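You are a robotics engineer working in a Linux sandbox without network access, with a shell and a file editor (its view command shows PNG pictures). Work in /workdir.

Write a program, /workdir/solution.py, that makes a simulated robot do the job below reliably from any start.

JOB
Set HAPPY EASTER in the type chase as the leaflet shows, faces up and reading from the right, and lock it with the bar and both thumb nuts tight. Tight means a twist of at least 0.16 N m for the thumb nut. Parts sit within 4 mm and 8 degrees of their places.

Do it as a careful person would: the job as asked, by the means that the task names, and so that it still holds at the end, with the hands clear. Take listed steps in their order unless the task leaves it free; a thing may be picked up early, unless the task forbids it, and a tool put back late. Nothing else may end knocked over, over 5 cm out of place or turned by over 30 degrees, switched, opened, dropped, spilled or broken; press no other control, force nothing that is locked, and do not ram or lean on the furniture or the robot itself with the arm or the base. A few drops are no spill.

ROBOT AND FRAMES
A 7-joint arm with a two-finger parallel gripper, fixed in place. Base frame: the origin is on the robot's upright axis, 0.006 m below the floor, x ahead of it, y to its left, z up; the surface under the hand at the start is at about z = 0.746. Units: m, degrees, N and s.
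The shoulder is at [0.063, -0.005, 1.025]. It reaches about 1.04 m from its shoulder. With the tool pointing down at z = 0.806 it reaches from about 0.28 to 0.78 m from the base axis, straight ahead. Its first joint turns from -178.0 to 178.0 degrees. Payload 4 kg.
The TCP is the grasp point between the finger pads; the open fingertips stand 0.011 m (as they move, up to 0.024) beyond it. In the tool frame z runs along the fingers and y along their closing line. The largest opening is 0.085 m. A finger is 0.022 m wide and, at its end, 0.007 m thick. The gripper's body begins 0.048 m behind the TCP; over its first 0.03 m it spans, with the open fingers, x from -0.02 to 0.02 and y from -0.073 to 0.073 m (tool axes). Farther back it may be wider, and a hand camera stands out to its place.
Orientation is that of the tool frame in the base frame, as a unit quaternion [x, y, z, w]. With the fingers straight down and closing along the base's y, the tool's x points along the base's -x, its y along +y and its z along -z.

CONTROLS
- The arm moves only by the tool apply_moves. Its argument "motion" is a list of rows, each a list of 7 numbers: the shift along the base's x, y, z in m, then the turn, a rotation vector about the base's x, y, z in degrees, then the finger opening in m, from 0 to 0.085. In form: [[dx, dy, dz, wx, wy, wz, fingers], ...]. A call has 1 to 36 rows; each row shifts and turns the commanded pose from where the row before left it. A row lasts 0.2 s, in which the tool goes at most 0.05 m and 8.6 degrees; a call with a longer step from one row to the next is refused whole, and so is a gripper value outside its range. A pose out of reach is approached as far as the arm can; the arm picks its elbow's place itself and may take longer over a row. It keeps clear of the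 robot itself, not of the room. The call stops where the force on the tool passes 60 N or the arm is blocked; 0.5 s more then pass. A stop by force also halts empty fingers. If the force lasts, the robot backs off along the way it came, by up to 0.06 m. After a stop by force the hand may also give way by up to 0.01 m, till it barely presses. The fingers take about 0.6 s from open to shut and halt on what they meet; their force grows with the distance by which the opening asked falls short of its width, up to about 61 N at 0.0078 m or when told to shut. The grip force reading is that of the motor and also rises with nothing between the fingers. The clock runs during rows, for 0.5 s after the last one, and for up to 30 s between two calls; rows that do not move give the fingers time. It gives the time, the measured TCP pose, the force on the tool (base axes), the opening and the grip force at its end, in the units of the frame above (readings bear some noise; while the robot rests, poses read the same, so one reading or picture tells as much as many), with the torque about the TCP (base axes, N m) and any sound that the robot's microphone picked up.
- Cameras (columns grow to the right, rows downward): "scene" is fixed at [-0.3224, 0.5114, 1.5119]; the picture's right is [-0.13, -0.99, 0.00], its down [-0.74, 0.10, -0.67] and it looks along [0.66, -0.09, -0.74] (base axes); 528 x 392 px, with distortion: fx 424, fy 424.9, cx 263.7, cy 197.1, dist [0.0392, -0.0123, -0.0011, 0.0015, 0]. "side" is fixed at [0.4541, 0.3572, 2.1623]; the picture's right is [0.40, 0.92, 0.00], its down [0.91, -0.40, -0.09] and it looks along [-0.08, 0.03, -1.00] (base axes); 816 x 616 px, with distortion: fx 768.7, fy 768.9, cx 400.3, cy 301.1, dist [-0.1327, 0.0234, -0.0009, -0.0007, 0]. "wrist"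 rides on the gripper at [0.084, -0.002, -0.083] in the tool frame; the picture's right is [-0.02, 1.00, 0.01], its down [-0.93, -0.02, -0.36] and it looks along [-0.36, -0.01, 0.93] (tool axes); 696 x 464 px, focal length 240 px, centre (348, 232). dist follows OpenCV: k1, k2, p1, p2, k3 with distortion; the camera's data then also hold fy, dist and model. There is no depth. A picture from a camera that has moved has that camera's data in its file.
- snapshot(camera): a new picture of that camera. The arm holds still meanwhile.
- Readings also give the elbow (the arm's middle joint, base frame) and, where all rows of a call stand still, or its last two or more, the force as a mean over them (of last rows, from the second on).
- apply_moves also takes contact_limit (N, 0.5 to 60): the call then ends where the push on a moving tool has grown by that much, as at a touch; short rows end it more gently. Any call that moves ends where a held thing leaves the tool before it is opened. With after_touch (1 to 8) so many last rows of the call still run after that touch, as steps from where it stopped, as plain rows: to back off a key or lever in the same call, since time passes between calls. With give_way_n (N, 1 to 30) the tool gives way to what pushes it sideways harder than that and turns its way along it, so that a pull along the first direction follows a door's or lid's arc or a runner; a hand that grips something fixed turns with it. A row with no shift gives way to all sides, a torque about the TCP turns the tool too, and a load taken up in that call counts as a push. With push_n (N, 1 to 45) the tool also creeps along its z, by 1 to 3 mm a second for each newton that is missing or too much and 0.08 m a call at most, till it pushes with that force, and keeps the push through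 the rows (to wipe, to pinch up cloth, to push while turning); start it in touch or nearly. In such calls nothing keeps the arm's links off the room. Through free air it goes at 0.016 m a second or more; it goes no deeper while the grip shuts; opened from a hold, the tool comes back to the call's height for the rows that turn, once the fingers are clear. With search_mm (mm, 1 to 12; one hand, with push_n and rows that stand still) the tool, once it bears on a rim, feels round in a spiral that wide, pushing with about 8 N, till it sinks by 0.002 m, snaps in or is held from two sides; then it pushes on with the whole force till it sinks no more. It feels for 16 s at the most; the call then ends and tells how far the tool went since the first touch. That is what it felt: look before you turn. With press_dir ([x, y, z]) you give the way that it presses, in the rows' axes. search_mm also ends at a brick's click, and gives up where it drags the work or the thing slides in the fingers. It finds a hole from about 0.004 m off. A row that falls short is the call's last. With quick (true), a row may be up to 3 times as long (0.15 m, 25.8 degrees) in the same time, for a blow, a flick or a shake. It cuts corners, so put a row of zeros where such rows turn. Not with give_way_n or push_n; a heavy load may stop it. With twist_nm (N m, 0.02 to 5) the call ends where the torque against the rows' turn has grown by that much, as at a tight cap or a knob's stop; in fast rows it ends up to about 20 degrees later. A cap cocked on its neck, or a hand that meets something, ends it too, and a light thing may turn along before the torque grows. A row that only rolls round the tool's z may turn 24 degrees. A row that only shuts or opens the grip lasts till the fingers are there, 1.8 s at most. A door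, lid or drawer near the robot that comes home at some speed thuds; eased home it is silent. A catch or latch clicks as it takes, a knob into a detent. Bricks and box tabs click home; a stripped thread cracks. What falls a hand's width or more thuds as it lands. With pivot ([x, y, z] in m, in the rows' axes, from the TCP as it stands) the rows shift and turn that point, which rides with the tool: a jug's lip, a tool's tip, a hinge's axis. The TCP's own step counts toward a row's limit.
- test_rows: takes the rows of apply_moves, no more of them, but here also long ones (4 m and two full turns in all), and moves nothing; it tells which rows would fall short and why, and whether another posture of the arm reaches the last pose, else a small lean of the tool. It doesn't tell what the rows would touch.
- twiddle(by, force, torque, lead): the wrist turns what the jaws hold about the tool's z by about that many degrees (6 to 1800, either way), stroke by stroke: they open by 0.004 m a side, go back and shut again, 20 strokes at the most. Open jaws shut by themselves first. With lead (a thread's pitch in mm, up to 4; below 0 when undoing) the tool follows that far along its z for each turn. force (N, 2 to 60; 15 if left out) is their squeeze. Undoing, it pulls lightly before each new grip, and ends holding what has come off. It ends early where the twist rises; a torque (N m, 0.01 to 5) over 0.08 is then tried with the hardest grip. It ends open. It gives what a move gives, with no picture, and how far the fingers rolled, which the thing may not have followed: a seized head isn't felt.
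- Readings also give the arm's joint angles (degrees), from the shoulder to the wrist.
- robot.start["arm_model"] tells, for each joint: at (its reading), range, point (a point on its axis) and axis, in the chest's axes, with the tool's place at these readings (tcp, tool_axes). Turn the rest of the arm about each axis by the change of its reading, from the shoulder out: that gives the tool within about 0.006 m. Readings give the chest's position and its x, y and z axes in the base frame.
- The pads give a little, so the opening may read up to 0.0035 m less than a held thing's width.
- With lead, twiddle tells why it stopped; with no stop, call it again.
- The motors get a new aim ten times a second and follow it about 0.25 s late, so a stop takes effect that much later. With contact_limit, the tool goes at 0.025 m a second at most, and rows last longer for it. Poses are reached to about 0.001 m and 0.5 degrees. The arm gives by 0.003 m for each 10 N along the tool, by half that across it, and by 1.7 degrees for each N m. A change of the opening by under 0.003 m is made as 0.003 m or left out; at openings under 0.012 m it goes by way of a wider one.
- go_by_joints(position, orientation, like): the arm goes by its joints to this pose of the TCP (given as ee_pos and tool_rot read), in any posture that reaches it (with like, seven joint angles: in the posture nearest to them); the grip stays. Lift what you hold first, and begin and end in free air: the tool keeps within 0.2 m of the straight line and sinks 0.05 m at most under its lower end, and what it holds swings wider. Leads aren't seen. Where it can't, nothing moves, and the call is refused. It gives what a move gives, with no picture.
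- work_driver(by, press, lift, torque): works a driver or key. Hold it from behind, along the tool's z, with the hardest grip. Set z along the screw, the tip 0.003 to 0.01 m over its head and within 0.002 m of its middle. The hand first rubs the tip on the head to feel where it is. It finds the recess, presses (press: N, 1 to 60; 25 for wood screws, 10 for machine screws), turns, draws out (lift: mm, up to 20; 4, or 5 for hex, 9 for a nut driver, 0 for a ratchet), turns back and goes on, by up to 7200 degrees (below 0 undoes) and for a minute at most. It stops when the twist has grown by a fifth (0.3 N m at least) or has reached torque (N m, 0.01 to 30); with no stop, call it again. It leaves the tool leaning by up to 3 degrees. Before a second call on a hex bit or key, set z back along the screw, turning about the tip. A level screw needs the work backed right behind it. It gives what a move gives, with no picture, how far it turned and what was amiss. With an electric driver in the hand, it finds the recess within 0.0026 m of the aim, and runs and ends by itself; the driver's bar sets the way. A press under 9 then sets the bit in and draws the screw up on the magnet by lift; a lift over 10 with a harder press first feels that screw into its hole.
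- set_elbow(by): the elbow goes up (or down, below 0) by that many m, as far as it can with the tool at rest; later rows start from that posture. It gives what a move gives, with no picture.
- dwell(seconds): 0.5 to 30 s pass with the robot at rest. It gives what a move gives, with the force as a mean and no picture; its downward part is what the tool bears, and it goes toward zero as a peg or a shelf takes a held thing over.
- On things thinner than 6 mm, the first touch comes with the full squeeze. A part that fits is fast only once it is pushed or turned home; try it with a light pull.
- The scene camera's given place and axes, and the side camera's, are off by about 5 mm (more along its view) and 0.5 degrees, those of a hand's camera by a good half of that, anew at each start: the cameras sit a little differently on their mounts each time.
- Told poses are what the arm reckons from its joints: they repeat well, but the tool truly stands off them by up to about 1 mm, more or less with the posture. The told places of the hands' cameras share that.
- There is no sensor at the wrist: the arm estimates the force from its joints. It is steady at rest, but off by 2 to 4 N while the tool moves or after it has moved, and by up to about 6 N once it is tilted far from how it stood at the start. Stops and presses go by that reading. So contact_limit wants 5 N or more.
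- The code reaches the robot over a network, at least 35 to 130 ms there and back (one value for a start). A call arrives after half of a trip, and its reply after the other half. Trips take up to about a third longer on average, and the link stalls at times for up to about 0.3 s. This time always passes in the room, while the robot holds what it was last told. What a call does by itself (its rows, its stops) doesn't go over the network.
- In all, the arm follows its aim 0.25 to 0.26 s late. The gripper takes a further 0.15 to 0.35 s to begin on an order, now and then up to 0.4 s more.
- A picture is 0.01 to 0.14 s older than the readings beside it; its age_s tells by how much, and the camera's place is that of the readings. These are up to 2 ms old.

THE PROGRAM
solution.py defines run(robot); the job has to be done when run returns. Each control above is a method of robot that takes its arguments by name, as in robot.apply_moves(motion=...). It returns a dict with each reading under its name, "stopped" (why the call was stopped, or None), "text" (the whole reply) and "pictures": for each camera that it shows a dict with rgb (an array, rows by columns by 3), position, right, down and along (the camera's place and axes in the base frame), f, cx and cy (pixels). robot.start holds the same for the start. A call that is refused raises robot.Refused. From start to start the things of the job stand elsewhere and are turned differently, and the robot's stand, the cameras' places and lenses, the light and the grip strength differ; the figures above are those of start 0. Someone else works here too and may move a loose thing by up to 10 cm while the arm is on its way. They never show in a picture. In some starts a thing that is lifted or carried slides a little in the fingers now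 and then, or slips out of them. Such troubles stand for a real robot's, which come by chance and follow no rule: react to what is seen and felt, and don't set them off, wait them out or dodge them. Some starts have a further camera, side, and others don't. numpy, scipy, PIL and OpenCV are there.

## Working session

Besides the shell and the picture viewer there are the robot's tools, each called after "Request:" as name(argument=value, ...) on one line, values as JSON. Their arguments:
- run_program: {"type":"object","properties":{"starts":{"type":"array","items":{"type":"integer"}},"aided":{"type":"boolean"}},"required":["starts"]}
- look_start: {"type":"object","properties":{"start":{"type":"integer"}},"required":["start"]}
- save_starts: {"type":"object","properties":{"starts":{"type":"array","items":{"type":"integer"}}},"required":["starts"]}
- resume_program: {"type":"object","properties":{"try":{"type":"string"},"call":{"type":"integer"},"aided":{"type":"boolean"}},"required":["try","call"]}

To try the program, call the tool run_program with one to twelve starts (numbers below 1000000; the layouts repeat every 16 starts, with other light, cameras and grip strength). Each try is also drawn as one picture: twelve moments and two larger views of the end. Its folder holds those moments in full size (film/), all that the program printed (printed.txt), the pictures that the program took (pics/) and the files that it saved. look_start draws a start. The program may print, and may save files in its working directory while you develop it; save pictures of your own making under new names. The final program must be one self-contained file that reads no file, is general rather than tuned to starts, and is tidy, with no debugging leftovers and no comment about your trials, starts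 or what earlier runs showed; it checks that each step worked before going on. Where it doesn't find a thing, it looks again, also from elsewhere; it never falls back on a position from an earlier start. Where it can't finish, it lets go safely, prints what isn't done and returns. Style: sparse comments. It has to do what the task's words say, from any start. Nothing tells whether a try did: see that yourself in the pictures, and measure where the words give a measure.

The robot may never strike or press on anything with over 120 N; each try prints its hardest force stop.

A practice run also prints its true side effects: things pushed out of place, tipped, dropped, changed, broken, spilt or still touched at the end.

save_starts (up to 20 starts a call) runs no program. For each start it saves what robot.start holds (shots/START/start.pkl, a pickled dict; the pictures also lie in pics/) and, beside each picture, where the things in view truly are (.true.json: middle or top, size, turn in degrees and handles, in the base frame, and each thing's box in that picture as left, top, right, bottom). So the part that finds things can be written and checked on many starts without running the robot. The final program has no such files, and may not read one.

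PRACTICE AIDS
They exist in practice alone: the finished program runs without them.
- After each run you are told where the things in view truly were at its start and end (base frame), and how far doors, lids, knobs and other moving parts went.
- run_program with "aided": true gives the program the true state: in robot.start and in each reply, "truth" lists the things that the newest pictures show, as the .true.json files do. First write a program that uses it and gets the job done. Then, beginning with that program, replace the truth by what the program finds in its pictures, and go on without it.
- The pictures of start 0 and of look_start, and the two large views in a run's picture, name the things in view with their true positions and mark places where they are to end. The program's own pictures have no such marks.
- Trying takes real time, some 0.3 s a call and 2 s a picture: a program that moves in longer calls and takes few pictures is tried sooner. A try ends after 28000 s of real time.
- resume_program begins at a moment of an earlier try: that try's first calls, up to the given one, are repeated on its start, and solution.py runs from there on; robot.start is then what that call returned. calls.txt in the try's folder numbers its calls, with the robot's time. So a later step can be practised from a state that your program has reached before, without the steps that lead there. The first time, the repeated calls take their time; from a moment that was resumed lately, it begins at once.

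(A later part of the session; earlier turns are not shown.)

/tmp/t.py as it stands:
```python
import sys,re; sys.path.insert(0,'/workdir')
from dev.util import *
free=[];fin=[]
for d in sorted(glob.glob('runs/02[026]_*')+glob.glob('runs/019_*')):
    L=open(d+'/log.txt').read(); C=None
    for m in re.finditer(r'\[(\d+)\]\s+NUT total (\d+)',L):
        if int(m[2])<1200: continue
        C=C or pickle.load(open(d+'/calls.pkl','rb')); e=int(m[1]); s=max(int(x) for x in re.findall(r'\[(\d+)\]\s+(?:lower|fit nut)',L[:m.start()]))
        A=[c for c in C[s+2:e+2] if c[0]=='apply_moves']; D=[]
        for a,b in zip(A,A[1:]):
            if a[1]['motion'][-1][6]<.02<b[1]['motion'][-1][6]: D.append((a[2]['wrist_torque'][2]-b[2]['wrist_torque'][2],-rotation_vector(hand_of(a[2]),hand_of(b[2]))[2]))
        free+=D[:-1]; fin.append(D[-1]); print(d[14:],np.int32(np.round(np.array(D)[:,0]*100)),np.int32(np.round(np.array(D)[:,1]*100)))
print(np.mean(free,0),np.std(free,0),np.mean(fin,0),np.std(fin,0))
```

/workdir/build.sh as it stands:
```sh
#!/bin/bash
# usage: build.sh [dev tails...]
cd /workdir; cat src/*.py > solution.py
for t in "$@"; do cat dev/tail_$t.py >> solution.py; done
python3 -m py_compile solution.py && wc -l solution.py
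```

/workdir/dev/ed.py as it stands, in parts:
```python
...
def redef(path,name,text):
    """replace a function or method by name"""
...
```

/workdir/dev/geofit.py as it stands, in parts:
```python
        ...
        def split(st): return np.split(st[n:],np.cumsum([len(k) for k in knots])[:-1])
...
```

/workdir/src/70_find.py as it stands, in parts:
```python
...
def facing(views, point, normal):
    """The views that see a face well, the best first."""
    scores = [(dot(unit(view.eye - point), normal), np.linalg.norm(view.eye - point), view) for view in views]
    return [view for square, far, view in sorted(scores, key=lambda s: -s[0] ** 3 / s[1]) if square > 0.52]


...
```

```bash
cd /workdir; cat > dev/unused.py <<'E'
import ast,glob,collections
src=''.join(open(f).read() for f in sorted(glob.glob('/workdir/src/*.py'))); T=ast.parse(src)
loads=collections.Counter(); stores=collections.Counter()
for n in ast.walk(T):
    if isinstance(n,ast.Name): (loads if isinstance(n.ctx,ast.Load) else stores)[n.id]+=1
    if isinstance(n,ast.Attribute): (loads if isinstance(n.ctx,ast.Load) else stores)[n.attr]+=1
    if isinstance(n,(ast.FunctionDef,ast.ClassDef)): stores[n.name]+=1
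    if isinstance(n,ast.alias): stores[n.asname or n.name]+=1
print('never read',[k for k in stores if not loads[k]])
for f in ast.walk(T):
    if isinstance(f,ast.FunctionDef):
        l={n.id for n in ast.walk(f) if isinstance(n,ast.Name) and isinstance(n.ctx,ast.Load)}
        s={n.id for n in ast.walk(f) if isinstance(n,ast.Name) and not isinstance(n.ctx,ast.Load)}|{a.arg for a in f.args.args}
        if s-l-{'_','self'}: print(f.name,s-l-{'_','self'})
L=src.split('\n'); print(len(L),'lines; >130:',sum(len(l)>130 for l in L),'max',max(map(len,L)))
E
python3 dev/unused.py; cut -c1-150 src/40_parts.py
```

```text
never read ['__init__', 'at_height', '_']
facing {'far'}
1972 lines; >130: 15 max 142


# ---------------------------------------------------------------- the parts, in mm at scale 1

DEPTH, SHOULDER, TYPE_HIGH = 24.0, 20.8, 23.3
WIDTHS = {"daisy": 15.45, "egg": 18.0, "H": 20.25, "A": 20.25, "P": 18.0, "Y": 19.6, "E": 16.85, "S": 16.6,
          "T": 19.0, "R": 19.6, "B": 18.0, "N": 20.25}
SIZES = {"chase": (230.4, 95.2, 23.0), "forme": (230.4, 95.2, 23.0), "bar": (222.0, 24.0, 12.0), "nut": (22.6, 22.6, 20.0),
         "block": (20.0, 20.0, 20.0), **{kind: (width, DEPTH, TYPE_HIGH) for kind, width in WIDTHS.items()}}
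STUD_X, STUD_TOP, BAR_TOP, NUT_NECK = 100.0, 23.0, 12.0, 9.5
WALL_X, WALL_Y, WALL_TOP, ROW_Y = 64.8, 37.3, 9.0, 24.65
PLATE, BOARD = 5.9, 8.0

# The leaflet's rows, each from the right, with the side of the bar that it stands on.
ROWS = ((1, ("daisy", "H", "A", "P", "P", "Y", "daisy")), (-1, ("E", "A", "S", "T", "E", "R", "egg")))
NEEDED = collections.Counter(["bar", *(kind for _, row in ROWS for kind in row), "nut", "nut"])
EXPECTED = NEEDED + collections.Counter(["B", "N"])  # with the spare letters

# Outlines of the faces as x y pairs in tenths of a mm; a bar begins a hole.
FACES = {
    "daisy": "37 -21 56 -19 65 -8 65 8 56 19 37 21 45 39 39 52 25 60 11 58 0 43 -11 58 -25 60 -39 52 -45 39 -37 21 "
             "-56 19 -65 8 -65 -8 -56 -19 -37 -22 -45 -39 -39 -52 -25 -60 -11 -58 0 -43 11 -58 25 -60 39 -52 45 -39 "
             "| 6 -10 -6 -10 -12 0 -6 10 6 10 12 0",
    "egg": "-16 95 -37 80 -57 48 -69 10 -71 -25 -63 -60 -42 -86 -15 -96 15 -96 42 -86 63 -60 71 -25 69 10 57 48 "
           "37 80 16 95 | -35 -29 -49 -25 -49 -11 -35 -7 -27 -18 | 4 -29 -10 -25 -10 -11 4 -7 12 -18 | 43 -29 "
           "29 -25 29 -11 43 -7 51 -18",
    "H": "-21 20 -21 52 -8 52 -8 94 -89 94 -89 52 -75 52 -75 -52 -89 -52 -89 -94 -8 -94 -8 -52 -21 -52 -21 -20 "
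         "21 -20 21 -52 8 -52 8 -94 89 -94 89 -52 75 -52 75 52 89 52 89 94 8 94 8 52 21 52 21 20",
    "A": "-90 -93 2 -93 2 -52 -14 -52 -10 -32 30 -32 34 -52 18 -52 18 -93 90 -93 90 -51 76 -51 48 53 64 53 64 93 "
         "-36 93 -74 -51 -90 -51 | -2 -3 10 49 24 -3",
    "P": "-20 -93 76 -93 76 -52 62 -52 62 52 76 52 76 93 -14 93 -41 89 -62 75 -74 54 -76 31 -69 4 -51 -16 -23 -26 "
         "9 -26 9 -52 -20 -52 | 9 55 9 13 -12 14 -22 25 -22 43 -12 54",
    "Y": "-57 -92 54 -92 54 -50 25 -50 25 -12 70 54 86 54 86 92 -5 92 -5 54 4 54 -13 30 -30 54 -18 54 -18 92 -85 92 "
         "-85 54 -71 54 -28 -12 -28 -50 -57 -50",
    "E": "-71 -93 71 -93 71 -51 57 -51 57 51 71 51 71 93 -70 93 -70 20 -39 20 -33 53 3 53 3 22 -23 22 -23 -19 3 -19 "
         "3 -53 -33 -53 -40 -14 -71 -14",
    "S": "-68 32 -30 32 -20 51 -1 60 15 55 16 40 0 31 -23 25 -43 15 -59 1 -68 -19 -71 -40 -66 -61 -53 -78 -35 -90 "
         "-13 -94 9 -93 27 -86 40 -77 45 -92 71 -92 71 -29 30 -29 22 -52 2 -61 -14 -56 -16 -41 0 -32 24 -25 44 -17 "
         "59 -1 68 19 70 40 65 62 53 79 34 90 12 94 -5 93 -22 87 -34 76 -41 90 -68 90",
    "T": "-56 -93 56 -93 56 -52 27 -52 27 53 45 53 51 18 82 18 82 93 -82 93 -82 18 -51 18 -45 53 -27 53 -27 -52 "
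         "-56 -52",
    "R": "-86 -94 -42 -94 -24 -84 -16 -66 -8 -32 0 -20 18 -18 18 -52 4 -52 4 -94 86 -94 86 -52 70 -52 70 52 86 52 "
         "86 94 -12 94 -44 88 -64 70 -70 46 -62 20 -40 2 -56 -12 -66 -50 -86 -52 | 18 54 18 18 -6 20 -16 30 -16 44 "
         "-6 54",
    "B": "-32 92 -65 73 -76 43 -71 18 -58 1 -72 -16 -78 -42 -65 -75 -32 -93 78 -94 78 -53 62 -53 62 52 78 52 78 94 "
         "| 9 55 9 19 -12 19 -23 38 -12 55 | 9 -15 9 -54 -15 -54 -27 -34 -15 -15",
    "N": "-90 53 -73 53 -73 -94 -15 -94 39 10 39 -52 23 -52 23 -94 89 -94 89 -52 73 -52 73 54 89 54 89 94 13 94 "
         "-41 -9 -41 53 -25 53 -25 94 -90 94",
}


@functools.lru_cache(None)
def face_loops(kind):
    return [np.array(loop.split(), float).reshape(-1, 2) / 10 for loop in FACES[kind].split("|")]


@functools.lru_cache(None)
def shape_of(kind):
    """A part's prisms. Its origin is in the middle of its foot; the chase's is on top of its plate."""
    x, y, z = np.array(SIZES[kind]) / [2, 2, 1]
    if kind == "chase":
        half = np.array([(WALL_X, WALL_Y), (WALL_X, 12.7), (76.5, 12.7), (76.5, 46.6)])
        wall = np.vstack([half, half[::-1] * [-1, 1]])
        return [Prism([rectangle(x, y)], -0.2, 0, step=4),
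                *(Prism([wall * side], 0, WALL_TOP, dark=True, step=3) for side in (1, -1))]
    if kind == "forme":
        rows = [rectangle(WALL_X - 0.7, DEPTH / 2) + (0, side * ROW_Y) for side in (1, -1)]
        return [*shape_of("chase"), *shape_of("bar"), *(Prism([row], WALL_TOP, SHOULDER, step=4) for row in rows)]
    if kind == "bar":
        holes = [circle(3.8, side * STUD_X, 12)[::-1] for side in (1, -1)]
        return [Prism([rectangle(x, y), *holes], 0, z, step=3)]
    if kind == "nut":
        bore = circle(3.25, 0, 12)[::-1]
        return [Prism([circle(x), bore], NUT_NECK, z), Prism([circle(7), bore], 0, NUT_NECK)]
    if kind == "block":
        return [Prism([rectangle(x, y)], 0, z)]
    return [Prism([rectangle(x, y)], 0, SHOULDER), Prism(face_loops(kind), SHOULDER, z, dark=True)]


class Part:
    def __init__(self, kind, pose, scale):
        self.kind, self.pose, self.scale = kind, pose, scale
        self.shape = shape_of(kind)
        self.size = np.array(SIZES[kind]) * MM * scale
        self.box = self.size * [[-0.5, -0.5, 0], [0.5, 0.5, 1]]
        self.share = 0.0

    @property
    def centre(self):
        return apply(self.pose, self.box.mean(0))

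    @property
    def tilt(self):
        return angle_between(self.pose[:3, 2], Z)

    def outline(self):
        return apply(self.pose, corners(self.box))

    def sides(self):
        return np.vstack([self.pose[:3, :3].T, -self.pose[:3, :3].T])

    def rim(self):
        """Points in the part's frame on which it can rest."""
        if self.kind != "nut":
            return corners(self.box)
        return np.vstack([vector(*prism.rim.T, z) for prism in self.shape for z in (prism.low, prism.high)]) * self.scale

    def boxes(self):
        if self.kind != "chase":
            return [self.box]
        quarter = (span((0, 116), (0, 48), (-1, 0)), span((0, 77), (WALL_Y, 47), (0, WALL_TOP)),
                   span((WALL_X, 77), (12, 47), (0, WALL_TOP)), span((STUD_X - 3, STUD_X + 3), (0, 3), (0, STUD_TOP)))
        return [box * signs * self.scale for box in quarter for signs in lattice((1, -1), (1, -1), [1])]

    def at(self, pose):
        return Part(self.kind, pose, self.scale)

    def turned(self, degrees):
        return self.at(self.pose @ turn(Z, degrees))

    def levelled(self):
        """This part tipped onto its nearest face."""
        slopes = self.pose[2, :3]
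        up = self.pose[:3, abs(slopes).argmax()] * np.sign(slopes[abs(slopes).argmax()])
        return self.at(about(self.centre, turning(up, Z)) @ self.pose)

    def facing_along(self, side):
        """This plain block with its axes renamed so that a given side is its face."""
        change = np.round(turning(Z, np.round(side @ self.pose[:3, :3])))
        size = abs(self.size @ change[:3, :3])
        block = Part("block", self.pose @ shift(self.box.mean(0)) @ change @ shift(-size * Z / 2), size / MM / SIZES["block"])
        block.share = self.share
        return block

    def fitted(self, views, spread, reaches=(5, 3, 2, 1.5), hidden_by=(), axes=np.eye(4)):
        """This part moved onto its edges; spread is the doubt in its shift (mm), turn (degrees) and size (%)."""
        def changed(state):
            scale = self.scale * (1 + state[6:].squeeze() / 100) if len(state) > 6 else self.scale
            step = (state[:6].reshape(2, 3) @ axes[:3, :3].T).ravel()
            return nudged(middle, step) @ shift(-self.box.mean(0) * scale / self.scale), scale

        def place(state, view):
            pose, scale = changed(state)
            return pose @ scaled(scale), view.pose

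        middle = self.pose @ shift(self.box.mean(0))
        sightings = [(self.shape, view, view.without(hidden_by, self), place) for view in views]
        state, share, count = fit_edges(sightings, spread, reaches)
        part = Part(self.kind, *changed(state))
        part.share = share * min(1, count / 25)
        return part

    def slid(self, views, offsets):
        """This part at the one of many shifts that puts it best on edges."""
        scores = np.mean([edge_scores(self.shape, self.pose @ scaled(self.scale), offsets, view) for view in views], 0)
        part = self.at(shift(offsets[scores.argmax()]) @ self.pose)
        part.share = scores.max()
        return part


def best_of(parts, count=1):
    return sorted(parts, key=lambda part: -part.share)[:count]
```

```bash
cd /workdir; python3 - <<'E'
from dev.ed import *
redef('20','at_height','')
sub('70','for square, far, view in sorted','for square, _, view in sorted')
E
grep -rn at_height dev/*.py | head -3; ./build.sh log job; df -h /workdir | tail -1; du -sh runs
```

```text
dev/sol_022.py:227:    def at_height(self, pixels, z):
dev/sol_027.py:227:    def at_height(self, pixels, z):
2092 solution.py
/dev/vda        252G  7.4G   74G  10% /
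5.5G	runs
```

Request:
run_program(starts=[135,136,137,139,140,141,142,143,144,150])

```text
start 135: the program ran to its end; ended at 1204 s after 714 calls; force stops 0; side effects: none; picture: runs/029_start135/film.png
truly, at the start (base frame, m): type chase middle [0.608, 0.138, 0.743], turned -91.0 degrees; daisy ornament block middle [0.339, 0.324, 0.742], turned -111.0 degrees; letter h block middle [0.361, -0.121, 0.742], turned -27.0 degrees; letter a block middle [0.354, 0.265, 0.742], turned 143.0 degrees; letter p block middle [0.342, 0.369, 0.742], turned -162.0 degrees; letter p block middle [0.684, -0.026, 0.742], turned 99.0 degrees; letter y block middle [0.489, 0.519, 0.749], turned 171.0 degrees; daisy ornament block middle [0.544, 0.433, 0.749], turned 109.0 degrees; letter e block middle [0.457, -0.117, 0.749], turned 26.0 degrees; letter a block middle [0.533, -0.253, 0.749], turned -83.0 degrees; letter s block middle [0.401, 0.489, 0.749], turned -31.0 degrees; letter t block middle [0.406, -0.067, 0.749], turned 51.0 degrees; letter e block middle [0.315, 0.435, 0.742], turned 142.0 degrees; letter r block middle [0.672, -0.132, 0.742], turned -24.0 degrees; egg ornament block middle [0.581, 0.304, 0.749], turned -15.0 degrees; lock bar middle [0.604, -0.14, 0.744], turned 113.0 degrees
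truly, at the end (base frame, m): type chase middle [0.609, 0.138, 0.743], turned -91.0 degrees; daisy ornament block middle [0.633, 0.19, 0.746], turned 89.0 degrees; letter h block middle [0.632, 0.1, 0.746], turned -91.0 degrees; letter a block middle [0.632, 0.12, 0.746], turned -91.0 degrees; letter p block middle [0.633, 0.155, 0.746], turned -91.0 degrees; letter p block middle [0.632, 0.138, 0.746], turned -91.0 degrees; letter y block middle [0.633, 0.173, 0.746], turned -91.0 degrees; daisy ornament block middle [0.632, 0.083, 0.746], turned -91.0 degrees; letter e block middle [0.585, 0.085, 0.746], turned -91.0 degrees; letter a block middle [0.585, 0.102, 0.746], turned -91.0 degrees; letter s block middle [0.586, 0.12, 0.746], turned -91.0 degrees; letter t block middle [0.586, 0.137, 0.746], turned -91.0 degrees; letter e block middle [0.586, 0.154, 0.746], turned -91.0 degrees; letter r block middle [0.586, 0.172, 0.746], turned -91.0 degrees; egg ornament block middle [0.586, 0.19, 0.746], turned -91.0 degrees; lock bar middle [0.609, 0.139, 0.741], turned -91.0 degrees
HAPPY EASTER is set and both nuts are tight.

start 136: the program ran to its end; ended at 1244 s after 771 calls; force stops 0; side effects: none; picture: runs/029_start136/film.png
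truly, at the start (base frame, m): type chase middle [0.567, 0.016, 0.762], turned 110.0 degrees; daisy ornament block middle [0.285, 0.354, 0.76], turned 149.0 degrees; letter h block middle [0.565, -0.234, 0.767], turned -78.0 degrees; letter a block middle [0.464, 0.306, 0.767], turned -6.0 degrees; letter p block middle [0.58, 0.356, 0.757], turned 3.0 degrees; letter p block middle [0.347, -0.383, 0.76], turned -22.0 degrees; letter y block middle [0.334, 0.148, 0.76], turned -76.0 degrees; daisy ornament block middle [0.571, -0.344, 0.767], turned 121.0 degrees; letter e block middle [0.506, 0.179, 0.767], turned 115.0 degrees; letter a block middle [0.564, -0.136, 0.76], turned 9.0 degrees; letter s block middle [0.288, 0.254, 0.76], turned 54.0 degrees; letter t block middle [0.508, -0.324, 0.767], turned 13.0 degrees; letter e block middle [0.446, 0.12, 0.76], turned -103.0 degrees; letter r block middle [0.51, -0.416, 0.76], turned -21.0 degrees; egg ornament block middle [0.311, 0.307, 0.76], turned -28.0 degrees; lock bar middle [0.642, -0.249, 0.754], turned 95.0 degrees
truly, at the end (base frame, m): type chase middle [0.568, 0.016, 0.762], turned 109.0 degrees; daisy ornament block middle [0.564, -0.044, 0.765], turned 110.0 degrees; letter h block middle [0.533, 0.044, 0.765], turned 109.0 degrees; letter a block middle [0.579, 0.059, 0.765], turned 109.0 degrees; letter p block middle [0.546, 0.008, 0.765], turned 109.0 degrees; letter p block middle [0.552, -0.009, 0.765], turned 109.0 degrees; letter y block middle [0.558, -0.027, 0.765], turned 109.0 degrees; daisy ornament block middle [0.528, 0.061, 0.765], turned -71.0 degrees; letter e block middle [0.596, 0.009, 0.765], turned 109.0 degrees; letter a block middle [0.54, 0.025, 0.765], turned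 109.0 degrees; letter s block middle [0.584, 0.042, 0.765], turned 109.0 degrees; letter t block middle [0.59, 0.025, 0.765], turned 109.0 degrees; letter e block middle [0.573, 0.076, 0.765], turned 109.0 degrees; letter r block middle [0.602, -0.008, 0.765], turned 109.0 degrees; egg ornament block middle [0.608, -0.027, 0.765], turned 110.0 degrees; lock bar middle [0.568, 0.016, 0.759], turned 109.0 degrees
HAPPY EASTER is set and both nuts are tight.

start 137: the program ran to its end; ended at 1678 s after 884 calls; force stops 0; side effects: none; picture: runs/029_start137/film.png
truly, at the start (base frame, m): type chase middle [0.386, 0.384, 0.754], turned 19.0 degrees; daisy ornament block middle [0.313, 0.672, 0.752], turned 67.0 degrees; letter h block middle [0.615, 0.159, 0.76], turned -170.0 degrees; letter a block middle [0.006, 0.559, 0.752], turned -25.0 degrees; letter p block middle [0.665, 0.172, 0.76], turned 116.0 degrees; letter p block middle [0.35, 0.126, 0.752], turned -175.0 degrees; letter y block middle [0.492, 0.181, 0.76], turned 19.0 degrees; daisy ornament block middle [0.262, 0.551, 0.76], turned 61.0 degrees; letter e block middle [0.192, 0.619, 0.76], turned 82.0 degrees; letter a block middle [0.381, 0.197, 0.752], turned 146.0 degrees; letter s block middle [0.265, 0.728, 0.752], turned 87.0 degrees; letter t block middle [0.682, 0.229, 0.75], turned 62.0 degrees; letter e block middle [0.183, 0.736, 0.752], turned 37.0 degrees; letter r block middle [0.147, 0.444, 0.76], turned -135.0 degrees; egg ornament block middle [0.046, 0.524, 0.752], turned 39.0 degrees; lock bar middle [0.52, 0.298, 0.751], turned 39.0 degrees
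truly, at the end (base frame, m): type chase middle [0.387, 0.384, 0.754], turned 19.0 degrees; daisy ornament block middle [0.325, 0.389, 0.757], turned 19.0 degrees; letter h block middle [0.417, 0.421, 0.757], turned -161.0 degrees; letter a block middle [0.432, 0.374, 0.757], turned 19.0 degrees; letter p block middle [0.361, 0.402, 0.757], turned 19.0 degrees; letter p block middle [0.378, 0.408, 0.757], turned 19.0 degrees; letter y block middle [0.342, 0.395, 0.757], turned 19.0 degrees; daisy ornament block middle [0.434, 0.428, 0.757], turned 19.0 degrees; letter e block middle [0.45, 0.379, 0.757], turned 19.0 degrees; letter a block middle [0.397, 0.414, 0.757], turned 19.0 degrees; letter s block middle [0.414, 0.368, 0.757], turned 19.0 degrees; letter t block middle [0.397, 0.361, 0.757], turned 19.0 degrees; letter e block middle [0.379, 0.355, 0.757], turned 19.0 degrees; letter r block middle [0.361, 0.349, 0.757], turned 19.0 degrees; egg ornament block middle [0.343, 0.343, 0.757], turned 19.0 degrees; lock bar middle [0.387, 0.385, 0.751], turned 19.0 degrees
HAPPY EASTER is set and both nuts are tight.

start 139: the program ran to its end; ended at 2298 s after 2087 calls; force stops 0; side effects: none; picture: runs/029_start139/film.png
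truly, at the start (base frame, m): type chase middle [0.604, 0.065, 0.751], turned 114.0 degrees; daisy ornament block middle [0.37, 0.248, 0.749], turned -78.0 degrees; letter h block middle [0.519, -0.302, 0.758], turned 112.0 degrees; letter a block middle [0.696, 0.46, 0.749], turned 144.0 degrees; letter p block middle [0.365, 0.366, 0.749], turned 37.0 degrees; letter p block middle [0.345, -0.146, 0.749], turned 107.0 degrees; letter y block middle [0.672, 0.23, 0.749], turned -6.0 degrees; daisy ornament block middle [0.354, -0.065, 0.749], turned 58.0 degrees; letter e block middle [0.372, 0.455, 0.749], turned 71.0 degrees; letter a block middle [0.345, -0.297, 0.749], turned 144.0 degrees; letter s block middle [0.569, 0.434, 0.758], turned -97.0 degrees; letter t block middle [0.515, -0.097, 0.758], turned 113.0 degrees; letter e block middle [0.432, 0.274, 0.758], turned 170.0 degrees; letter r block middle [0.575, -0.107, 0.758], turned 166.0 degrees; egg ornament block middle [0.65, 0.377, 0.749], turned 143.0 degrees; lock bar middle [0.677, -0.225, 0.749], turned 29.0 degrees
truly, at the end (base frame, m): type chase middle [0.603, 0.066, 0.751], turned 108.0 degrees; daisy ornament block middle [0.597, 0.009, 0.754], turned -72.0 degrees; letter h block middle [0.57, 0.094, 0.754], turned 108.0 degrees; letter a block middle [0.576, 0.076, 0.754], turned 108.0 degrees; letter p block middle [0.586, 0.042, 0.754], turned 108.0 degrees; letter p block middle [0.581, 0.058, 0.754], turned 108.0 degrees; letter y block middle [0.592, 0.026, 0.754], turned 108.0 degrees; daisy ornament block middle [0.565, 0.11, 0.754], turned -72.0 degrees; letter e block middle [0.63, 0.058, 0.754], turned 108.0 degrees; letter a block middle [0.613, 0.106, 0.754], turned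 108.0 degrees; letter s block middle [0.619, 0.09, 0.754], turned 108.0 degrees; letter t block middle [0.625, 0.074, 0.754], turned 108.0 degrees; letter e block middle [0.608, 0.123, 0.754], turned 108.0 degrees; letter r block middle [0.635, 0.042, 0.754], turned 108.0 degrees; egg ornament block middle [0.641, 0.024, 0.754], turned 108.0 degrees; lock bar middle [0.602, 0.066, 0.749], turned -72.0 degrees
HAPPY EASTER is set and both nuts are tight.

start 140: the program ran to its end; ended at 1160 s after 702 calls; force stops 0; side effects: none; picture: runs/029_start140/film.png
truly, at the start (base frame, m): type chase middle [0.443, -0.056, 0.758], turned 147.0 degrees; daisy ornament block middle [0.374, 0.289, 0.764], turned 127.0 degrees; letter h block middle [0.27, -0.244, 0.756], turned 166.0 degrees; letter a block middle [0.503, 0.293, 0.764], turned -30.0 degrees; letter p block middle [0.552, 0.078, 0.756], turned 27.0 degrees; letter p block middle [0.366, -0.432, 0.764], turned 96.0 degrees; letter y block middle [0.312, 0.251, 0.756], turned 124.0 degrees; daisy ornament block middle [0.259, -0.377, 0.756], turned -19.0 degrees; letter e block middle [0.636, 0.285, 0.756], turned -139.0 degrees; letter a block middle [0.582, -0.191, 0.756], turned 120.0 degrees; letter s block middle [0.433, 0.094, 0.753], turned -109.0 degrees; letter t block middle [0.587, -0.299, 0.756], turned 82.0 degrees; letter e block middle [0.627, 0.175, 0.756], turned -52.0 degrees; letter r block middle [0.329, -0.337, 0.764], turned 158.0 degrees; egg ornament block middle [0.618, 0.111, 0.756], turned -45.0 degrees; lock bar middle [0.532, -0.382, 0.759], turned -49.0 degrees
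truly, at the end (base frame, m): type chase middle [0.443, -0.057, 0.758], turned 147.0 degrees; daisy ornament block middle [0.387, -0.048, 0.761], turned 147.0 degrees; letter h block middle [0.401, -0.057, 0.761], turned 147.0 degrees; letter a block middle [0.427, -0.019, 0.761], turned 147.0 degrees; letter p block middle [0.431, -0.077, 0.761], turned 147.0 degrees; letter p block middle [0.445, -0.086, 0.761], turned 147.0 degrees; letter y block middle [0.46, -0.095, 0.761], turned 147.0 degrees; daisy ornament block middle [0.475, -0.104, 0.761], turned 147.0 degrees; letter e block middle [0.469, -0.046, 0.761], turned 147.0 degrees; letter a block middle [0.417, -0.067, 0.761], turned 147.0 degrees; letter s block middle [0.441, -0.028, 0.761], turned 147.0 degrees; letter t block middle [0.455, -0.037, 0.761], turned 147.0 degrees; letter e block middle [0.412, -0.01, 0.761], turned 147.0 degrees; letter r block middle [0.483, -0.056, 0.761], turned 147.0 degrees; egg ornament block middle [0.499, -0.065, 0.761], turned 147.0 degrees; lock bar middle [0.443, -0.057, 0.756], turned 147.0 degrees
HAPPY EASTER is set and both nuts are tight.

start 141: the program ran to its end; ended at 1239 s after 703 calls; force stops 0; side effects: none; picture: runs/029_start141/film.png
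truly, at the start (base frame, m): type chase middle [0.398, 0.409, 0.75], turned -126.0 degrees; daisy ornament block middle [0.209, 0.389, 0.748], turned -163.0 degrees; letter h block middle [0.769, 0.228, 0.748], turned 97.0 degrees; letter a block middle [0.134, 0.555, 0.755], turned 54.0 degrees; letter p block middle [0.022, 0.564, 0.748], turned -155.0 degrees; letter p block middle [0.634, 0.364, 0.748], turned -134.0 degrees; letter y block middle [0.341, 0.593, 0.755], turned 21.0 degrees; daisy ornament block middle [0.653, 0.047, 0.748], turned 129.0 degrees; letter e block middle [0.24, 0.443, 0.755], turned -178.0 degrees; letter a block middle [0.47, 0.086, 0.748], turned 115.0 degrees; letter s block middle [0.202, 0.69, 0.755], turned -149.0 degrees; letter t block middle [0.533, 0.008, 0.748], turned 97.0 degrees; letter e block middle [0.16, 0.45, 0.748], turned 34.0 degrees; letter r block middle [0.396, 0.168, 0.748], turned 160.0 degrees; egg ornament block middle [0.11, 0.496, 0.748], turned -151.0 degrees; lock bar middle [0.545, 0.293, 0.75], turned 161.0 degrees
truly, at the end (base frame, m): type chase middle [0.399, 0.409, 0.75], turned -127.0 degrees; daisy ornament block middle [0.383, 0.347, 0.753], turned -127.0 degrees; letter h block middle [0.395, 0.362, 0.753], turned -127.0 degrees; letter a block middle [0.407, 0.378, 0.753], turned -127.0 degrees; letter p block middle [0.43, 0.409, 0.753], turned -127.0 degrees; letter p block middle [0.419, 0.394, 0.753], turned -127.0 degrees; letter y block middle [0.442, 0.425, 0.753], turned -127.0 degrees; daisy ornament block middle [0.453, 0.44, 0.753], turned 53.0 degrees; letter e block middle [0.344, 0.377, 0.753], turned -127.0 degrees; letter a block middle [0.355, 0.393, 0.753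], turned -127.0 degrees; letter s block middle [0.366, 0.408, 0.753], turned -127.0 degrees; letter t block middle [0.378, 0.423, 0.753], turned -127.0 degrees; letter e block middle [0.389, 0.438, 0.753], turned -127.0 degrees; letter r block middle [0.4, 0.453, 0.753], turned -126.0 degrees; egg ornament block middle [0.412, 0.469, 0.753], turned -127.0 degrees; lock bar middle [0.398, 0.408, 0.747], turned -127.0 degrees
HAPPY EASTER is set and both nuts are tight.

start 142: the program ran to its end; ended at 1535 s after 895 calls; force stops 0; side effects: none; picture: runs/029_start142/film.png
truly, at the start (base frame, m): type chase middle [0.338, 0.438, 0.751], turned -150.0 degrees; daisy ornament block middle [0.13, 0.472, 0.746], turned 11.0 degrees; letter h block middle [0.59, 0.139, 0.749], turned 125.0 degrees; letter a block middle [0.302, 0.682, 0.749], turned 79.0 degrees; letter p block middle [0.162, 0.568, 0.758], turned -164.0 degrees; letter p block middle [0.648, 0.319, 0.75], turned 141.0 degrees; letter y block middle [0.202, 0.77, 0.749], turned -160.0 degrees; daisy ornament block middle [0.348, 0.17, 0.749], turned -2.0 degrees; letter e block middle [0.497, 0.396, 0.758], turned 164.0 degrees; letter a block middle [0.572, 0.419, 0.749], turned -170.0 degrees; letter s block middle [0.018, 0.698, 0.758], turned -13.0 degrees; letter t block middle [0.385, 0.352, 0.747], turned 117.0 degrees; letter e block middle [0.053, 0.482, 0.749], turned -81.0 degrees; letter r block middle [0.099, 0.706, 0.758], turned -43.0 degrees; egg ornament block middle [-0.052, 0.607, 0.749], turned -117.0 degrees; lock bar middle [0.542, 0.316, 0.752], turned 148.0 degrees
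truly, at the end (base frame, m): type chase middle [0.339, 0.439, 0.751], turned -151.0 degrees; daisy ornament block middle [0.304, 0.392, 0.754], turned -151.0 degrees; letter h block middle [0.319, 0.4, 0.754], turned -151.0 degrees; letter a block middle [0.297, 0.442, 0.754], turned -151.0 degrees; letter p block middle [0.351, 0.419, 0.754], turned -151.0 degrees; letter p block middle [0.366, 0.427, 0.754], turned -151.0 degrees; letter y block middle [0.382, 0.436, 0.754], turned -151.0 degrees; daisy ornament block middle [0.398, 0.445, 0.754], turned -151.0 degrees; letter e block middle [0.281, 0.433, 0.754], turned -151.0 degrees; letter a block middle [0.335, 0.41, 0.754], turned -151.0 degrees; letter s block middle [0.312, 0.451, 0.754], turned -151.0 degrees; letter t block middle [0.327, 0.459, 0.754], turned -151.0 degrees; letter e block middle [0.342, 0.467, 0.754], turned -151.0 degrees; letter r block middle [0.357, 0.476, 0.754], turned -151.0 degrees; egg ornament block middle [0.373, 0.485, 0.754], turned -151.0 degrees; lock bar middle [0.34, 0.439, 0.749], turned -151.0 degrees
HAPPY EASTER is set and both nuts are tight.

start 143: the program ran to its end; ended at 1564 s after 887 calls; force stops 0; side effects: none; picture: runs/029_start143/film.png
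truly, at the start (base frame, m): type chase middle [0.361, 0.358, 0.746], turned -97.0 degrees; daisy ornament block middle [0.238, 0.62, 0.74], turned -16.0 degrees; letter h block middle [0.674, 0.055, 0.744], turned 82.0 degrees; letter a block middle [0.113, 0.394, 0.744], turned -41.0 degrees; letter p block middle [0.33, 0.583, 0.744], turned 116.0 degrees; letter p block middle [0.141, 0.456, 0.752], turned -89.0 degrees; letter y block middle [0.02, 0.424, 0.744], turned 72.0 degrees; daisy ornament block middle [0.422, 0.122, 0.744], turned -49.0 degrees; letter e block middle [0.261, 0.649, 0.744], turned -41.0 degrees; letter a block middle [0.481, 0.036, 0.744], turned 143.0 degrees; letter s block middle [0.114, 0.643, 0.752], turned -124.0 degrees; letter t block middle [0.49, 0.175, 0.752], turned 11.0 degrees; letter e block middle [0.519, 0.094, 0.752], turned -6.0 degrees; letter r block middle [0.442, 0.084, 0.744], turned -93.0 degrees; egg ornament block middle [0.125, 0.605, 0.752], turned 32.0 degrees; lock bar middle [0.661, 0.27, 0.744], turned -167.0 degrees
truly, at the end (base frame, m): type chase middle [0.363, 0.356, 0.746], turned -97.0 degrees; daisy ornament block middle [0.394, 0.407, 0.749], turned -97.0 degrees; letter h block middle [0.382, 0.316, 0.749], turned -97.0 degrees; letter a block middle [0.384, 0.335, 0.749], turned -97.0 degrees; letter p block middle [0.389, 0.371, 0.749], turned -97.0 degrees; letter p block middle [0.387, 0.354, 0.749], turned -97.0 degrees; letter y block middle [0.392, 0.39, 0.749], turned -97.0 degrees; daisy ornament block middle [0.38, 0.298, 0.749], turned -97.0 degrees; letter e block middle [0.342, 0.375, 0.749], turned -97.0 degrees; letter a block middle [0.335, 0.323, 0.749], turned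 -97.0 degrees; letter s block middle [0.337, 0.341, 0.749], turned -97.0 degrees; letter t block middle [0.34, 0.358, 0.749], turned -97.0 degrees; letter e block middle [0.333, 0.305, 0.749], turned -97.0 degrees; letter r block middle [0.344, 0.393, 0.749], turned -97.0 degrees; egg ornament block middle [0.346, 0.411, 0.749], turned -97.0 degrees; lock bar middle [0.363, 0.356, 0.743], turned 83.0 degrees
HAPPY EASTER is set and both nuts are tight.

start 144: the program ran to its end; ended at 1755 s after 1153 calls; force stops 0; side effects: the hand isn't clear of ty nut0; picture: runs/029_start144/film.png
truly, at the start (base frame, m): type chase middle [0.435, 0.503, 0.76], turned -102.0 degrees; daisy ornament block middle [0.255, 0.823, 0.758], turned -58.0 degrees; letter h block middle [0.304, 0.679, 0.766], turned 99.0 degrees; letter a block middle [0.575, 0.123, 0.766], turned 1.0 degrees; letter p block middle [0.522, 0.217, 0.766], turned 17.0 degrees; letter p block middle [0.129, 0.695, 0.766], turned 30.0 degrees; letter y block middle [0.297, 0.563, 0.766], turned -39.0 degrees; daisy ornament block middle [0.652, 0.426, 0.758], turned -43.0 degrees; letter e block middle [0.341, 0.763, 0.758], turned 29.0 degrees; letter a block middle [0.697, 0.343, 0.758], turned -67.0 degrees; letter s block middle [0.022, 0.643, 0.758], turned 115.0 degrees; letter t block middle [0.419, 0.186, 0.758], turned -70.0 degrees; letter e block middle [0.214, 0.589, 0.766], turned 31.0 degrees; letter r block middle [0.456, 0.153, 0.758], turned 32.0 degrees; egg ornament block middle [0.359, 0.72, 0.758], turned 111.0 degrees; lock bar middle [0.605, 0.324, 0.76], turned 128.0 degrees
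truly, at the end (base frame, m): type chase middle [0.436, 0.504, 0.76], turned -102.0 degrees; daisy ornament block middle [0.472, 0.554, 0.763], turned -102.0 degrees; letter h block middle [0.452, 0.46, 0.763], turned -102.0 degrees; letter a block middle [0.456, 0.48, 0.763], turned -102.0 degrees; letter p block middle [0.46, 0.499, 0.763], turned -102.0 degrees; letter p block middle [0.464, 0.517, 0.763], turned -102.0 degrees; letter y block middle [0.468, 0.536, 0.763], turned -102.0 degrees; daisy ornament block middle [0.448, 0.442, 0.763], turned 78.0 degrees; letter e block middle [0.414, 0.526, 0.763], turned -102.0 degrees; letter a block middle [0.403, 0.472, 0.763], turned -102.0 degrees; letter s block middle [0.406, 0.49, 0.763], turned -102.0 degrees; letter t block middle [0.41, 0.508, 0.763], turned -102.0 degrees; letter e block middle [0.399, 0.453, 0.763], turned -102.0 degrees; letter r block middle [0.418, 0.545, 0.763], turned -102.0 degrees; egg ornament block middle [0.422, 0.564, 0.763], turned -103.0 degrees; lock bar middle [0.436, 0.503, 0.757], turned 78.0 degrees
Stopped: there is no place to look from. Not in place: .

start 150: the program ran to its end; ended at 1490 s after 826 calls; force stops 0; side effects: none; picture: runs/029_start150/film.png
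truly, at the start (base frame, m): type chase middle [0.342, 0.381, 0.762], turned 44.0 degrees; daisy ornament block middle [0.203, 0.414, 0.756], turned 8.0 degrees; letter h block middle [0.4, 0.104, 0.76], turned 49.0 degrees; letter a block middle [0.01, 0.639, 0.758], turned 162.0 degrees; letter p block middle [0.232, 0.506, 0.768], turned 33.0 degrees; letter p block middle [0.694, 0.263, 0.76], turned 100.0 degrees; letter y block middle [0.562, 0.124, 0.768], turned -12.0 degrees; daisy ornament block middle [0.349, 0.156, 0.76], turned -142.0 degrees; letter e block middle [0.247, 0.627, 0.76], turned 165.0 degrees; letter a block middle [0.473, 0.212, 0.768], turned 85.0 degrees; letter s block middle [0.015, 0.433, 0.76], turned -137.0 degrees; letter t block middle [0.143, 0.449, 0.768], turned 57.0 degrees; letter e block middle [0.176, 0.706, 0.76], turned 41.0 degrees; letter r block middle [0.569, 0.382, 0.76], turned -146.0 degrees; egg ornament block middle [0.008, 0.583, 0.768], turned 102.0 degrees; lock bar middle [0.604, 0.26, 0.762], turned -53.0 degrees
truly, at the end (base frame, m): type chase middle [0.342, 0.382, 0.762], turned 43.0 degrees; daisy ornament block middle [0.367, 0.439, 0.765], turned 43.0 degrees; letter h block middle [0.354, 0.427, 0.765], turned 43.0 degrees; letter a block middle [0.387, 0.389, 0.765], turned 43.0 degrees; letter p block middle [0.324, 0.399, 0.765], turned 43.0 degrees; letter p block middle [0.311, 0.387, 0.765], turned 43.0 degrees; letter y block middle [0.297, 0.374, 0.765], turned 43.0 degrees; daisy ornament block middle [0.283, 0.361, 0.765], turned 43.0 degrees; letter e block middle [0.401, 0.402, 0.765], turned 43.0 degrees; letter a block middle [0.339, 0.413, 0.765], turned 43.0 degrees;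 letter s block middle [0.373, 0.376, 0.765], turned 43.0 degrees; letter t block middle [0.36, 0.364, 0.765], turned 43.0 degrees; letter e block middle [0.347, 0.352, 0.765], turned 43.0 degrees; letter r block middle [0.333, 0.339, 0.765], turned 43.0 degrees; egg ornament block middle [0.318, 0.325, 0.765], turned 43.0 degrees; lock bar middle [0.342, 0.382, 0.759], turned 43.0 degrees
HAPPY EASTER is set and both nuts are tight.
```

```bash
cd /workdir; cp solution.py dev/sol_029.py; for s in 139 144; do echo == $s; grep -E 'NUT|!!|overview|go_by' runs/029_start$s/log.txt | sed -E 's/  +/ /g' | cut -c1-700 | uniq | tail -22; done; python3 -m dev.jt 029_start144 1140 1153
```

```text
== 139
[1] overview 0 t=0
[3] go_by_joints [] None [-2.3, -0.5, 1.4] 
[1266] NUT total 3961 sweep 312 depth 3.0 idle 0.09 312:10(h5.7) L11 312:4(h5.0) L-1 312:8(h4.1) L2 312:4(h3.5) L1 312:-2(h2.5) L0 312:10(h1.9) L1 270:24(h1.1) 5 13 9 12 21 10 8 7 9 12 -6 5 12:10(h1.0) 4:8(h1.0) L4 12:16(h1.0) 12:15(h1.0) 12:5(h1.0) 12:23(h0.9) 14 0 -4 5 3 15 12:-1(h0.9) 12:15(h0.8) 12:4(h0.8) 12:9(h0.8) 12:13(h0.7) 12:14(h0.7) 12:14(h0.7) 12:15(h0.6) 12:10(h0.6) 12:12(h0.6) 12:-3(h0.5) 12:2(h0.5) 12:0(h0.5) 12:6(h0.4) 12:13(h0.4) 12:9(h0.4) 12:16(h0.3) 12:11(h0.3) 12:18(h0.3) 12:3(h0.2) 12:6(h0.2) L-2 12:12(h-0.0) 12:0(h-0.1) 12:16(h-0.1) 12:16(h-0.1) 12:37(h-0.2) 3 24 25 28 19 33 23 25 26 24 22 27 10 17 14 20 15 -2 12:17(h-0.3) 9S:20(h-0.3) 23 31 24 33 12 30 28 9 16 17 15 
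[1268] !! put_in nut(93.6 0.0 11.2 yaw 0.0 tilt 0.0) s0.00 it does not get tight
[1382] NUT total 174 sweep 312 depth 3.0 idle -0.02 12:20(h-0.1) 12:-2(h-0.1) 7S:9(h-0.1) 46 31 15 26 37 28 22 19 19 28 16 16 12:-4(h-0.2) 8S:-3(h-0.2) 32 47 26 28 31 39 35 22 27 24 18 16 12 24 13 8 6 4 9S:0(h-0.4) 28 23 31 26 37 40 30 40 20 11 21 2 14 9 12:-11(h-0.5) 5S:4(h-0.5) 34 39 42 45 L29
[2075] NUT total 3433 sweep 312 depth 3.0 idle 0.08 312:9(h5.6) L0 312:1(h4.9) L-3 312:-7(h4.1) L-13 312:22(h3.4) L12 312:5(h2.4) L5 312:17(h1.7) L3 204:10(h1.1) 12:10(h1.0) 12:6(h1.0) 12:3(h1.0) 12:-2(h0.9) 12:11(h0.9) 12:15(h0.9) 12:16(h0.8) 12:13(h0.8) 12:6(h0.8) L1 12:15(h0.9) 12:0(h0.8) 12:-5(h0.8) 12:8(h0.8) 12:-10(h0.7) 9S:8(h0.7) 17 2 5 9 13 18 12:9(h0.7) 12:0(h0.6) 12:7(h0.6) 12:3(h0.6) 12:13(h0.5) 12:1(h0.5) 12:-4(h0.5) 12:16(h0.4) 12:13(h0.4) 12:-3(h0.4) 12:9(h0.3) 12:6(h0.3) 12:-7(h0.3) 12:3(h0.2) 12:8(h0.2) 12:11(h0.2) 12:6(h0.1) 12:11(h0.1) 12:16(h0.1) L5 12:3(h0.1) 12:12(h0.0) 12:-2(h-0.0) 12:13(h-0.0) 12:-2(h-0.1) 9S:5(h-0.1) 18 15 19 21 36 17 24 21 25 21 28 21 24 30 14 7 20 
== 144
[1] overview 0 t=0
[3] go_by_joints [] None [-1.0, 1.9, -0.7] 
[87] !! look_at [695 343 759] there is no place to look from
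[274] overview t=488
[276] go_by_joints [] None [0.6, 0.2, -1.6] 
[328] !! look_at [924 344 761] there is no place to look from
[337] !! look_at [695 344 759] there is no place to look from
[366] !! set_down [ 42 463 770 107 -18 57] it slid in the fingers
[411] !! put_in T(1.6 -25.3 0.0 yaw 0.0 tilt 0.0) s0.00 stopped in row 8: the held thing left the tool; the commanded pose is now the measured one
[412] !! recover it slipped out of the fingers
[474] !! put_in R(-35.5 -25.3 0.0 yaw 0.0 tilt 0.0) s0.00 stopped in row 9: the held thing left the tool; the commanded pose is now the measured one
[475] !! recover it slipped out of the fingers
[510] !! set_down [ 61 478 775 118 10 -19] it slid in the fingers
[685] NUT total 2074 sweep 312 depth 3.0 idle -0.09 312:-11(h5.0) L2 312:2(h4.2) L4 312:-3(h3.4) L2 312:7(h2.6) L2 312:-6(h1.6) L0 162:-11(h1.1) 12:-11(h1.1) 12:9(h1.1) 12:-2(h1.0) 12:-14(h1.0) 12:-11(h1.0) 12:-10(h0.9) 12:-22(h0.9) 12:-6(h0.9) 12:-7(h0.8) 12:-17(h0.8) 12:-5(h0.8) 12:-6(h0.7) 4:-9(h0.7) L2 12:-21(h0.8) 12:-5(h0.8) 12:-4(h0.7) 12:-16(h0.7) 12:-8(h0.7) 12:9(h0.6) 12:-9(h0.6) 12:-12(h0.6) 12:-23(h0.5) 12:-9(h0.5) 12:-11(h0.5) 12:10(h0.4) 8 5 -4 -15 -11 -8 12:-11(h0.4) 12:-4(h0.3) 12:8(h0.3) -7 28 38 18 25 27 L34
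[1151] NUT total 2199 sweep 48 depth 3.0 idle -0.11 48:-17(h5.3) L3 48:-11(h5.0) L0 48:3(h5.1) L0 48:-13(h3.8) L1 48:-11(h4.7) L2 48:-9(h4.3) L2 48:6(h4.4) L3 48:1(h4.3) L3 48:-7(h4.1) L1 48:-8(h4.0) L0 48:-5(h3.7) L11 48:-28(h3.5) L1 48:-1(h3.5) L-15 48:-3(h2.9) L2 48:-17(h2.2) L1 48:-5(h1.9) L2 48:0(h3.0) L2 48:-7(h2.9) L1 48:-17(h2.5) L1 48:10(h1.5) L2 -21 -11 -16 -4 -6 -13 36:-7(h1.4) L1 48:-22(h2.1) L-1 48:-17(h2.4) L-5 48:-10(h2.2) L3 48:4(h2.2) L7 42S:-14(h2.0) -16 -5 L2 -4 -16 -1 -10 36:-11(h1.9) L2 48:2(h1.8) L1 48:5(h1.3) L10 11S:-9(h1.6) -12 -2 -11 -4 -22 -9 24:-16(h1.5) L1 48:-17(h1.5) L0 48:-21(h1.2) L1 30:0(h1.2) 12:-21(h1.1) 4:-23(h1.1) L-12 12:-3(h1.1) 12:-25(h1.0) 12:-14(h1.
[1153] !! look_at [433 506 764] there is no clear way for the hand
[1153] !! find_chase_again there is no place to look from
1141 apply_ 2 [53 67 -9 39  7 68 19] st [ 57 720 799  20   6   2] el [0.3  0.3  1.19] 
1142 apply_ 2 [53 67 -9 39  7 68 17] st [ 57 720 799  19   6   2] el [0.3  0.31 1.19] 
1144 apply_ 2 [53 67 -8 39  6 68 15] st [ 57 720 799  16   6   2] el [0.3  0.31 1.19] 
1145 apply_ 2 [54 67 -8 40  6 68 13] st [ 57 720 799  15   6   2] el [0.29 0.31 1.19] 
1147 apply_ 2 [54 66 -8 40  6 68 11] st [ 57 720 799  13   6   1] el [0.29 0.31 1.19] 
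1148 apply_ 2 [54 66 -7 40  6 67  9] st [ 57 720 799  11   6   1] el [0.29 0.31 1.19] 
1150 apply_ 3 [54 66 -7 40  6 67  9] st [ 57 720 799  11   6   1] el [0.29 0.31 1.19] 
1152 apply_ 5 [54 65 -7 39  6 70  8] st [ 57 720 820  10   6   1] el [0.29 0.31 1.2 ] 
```

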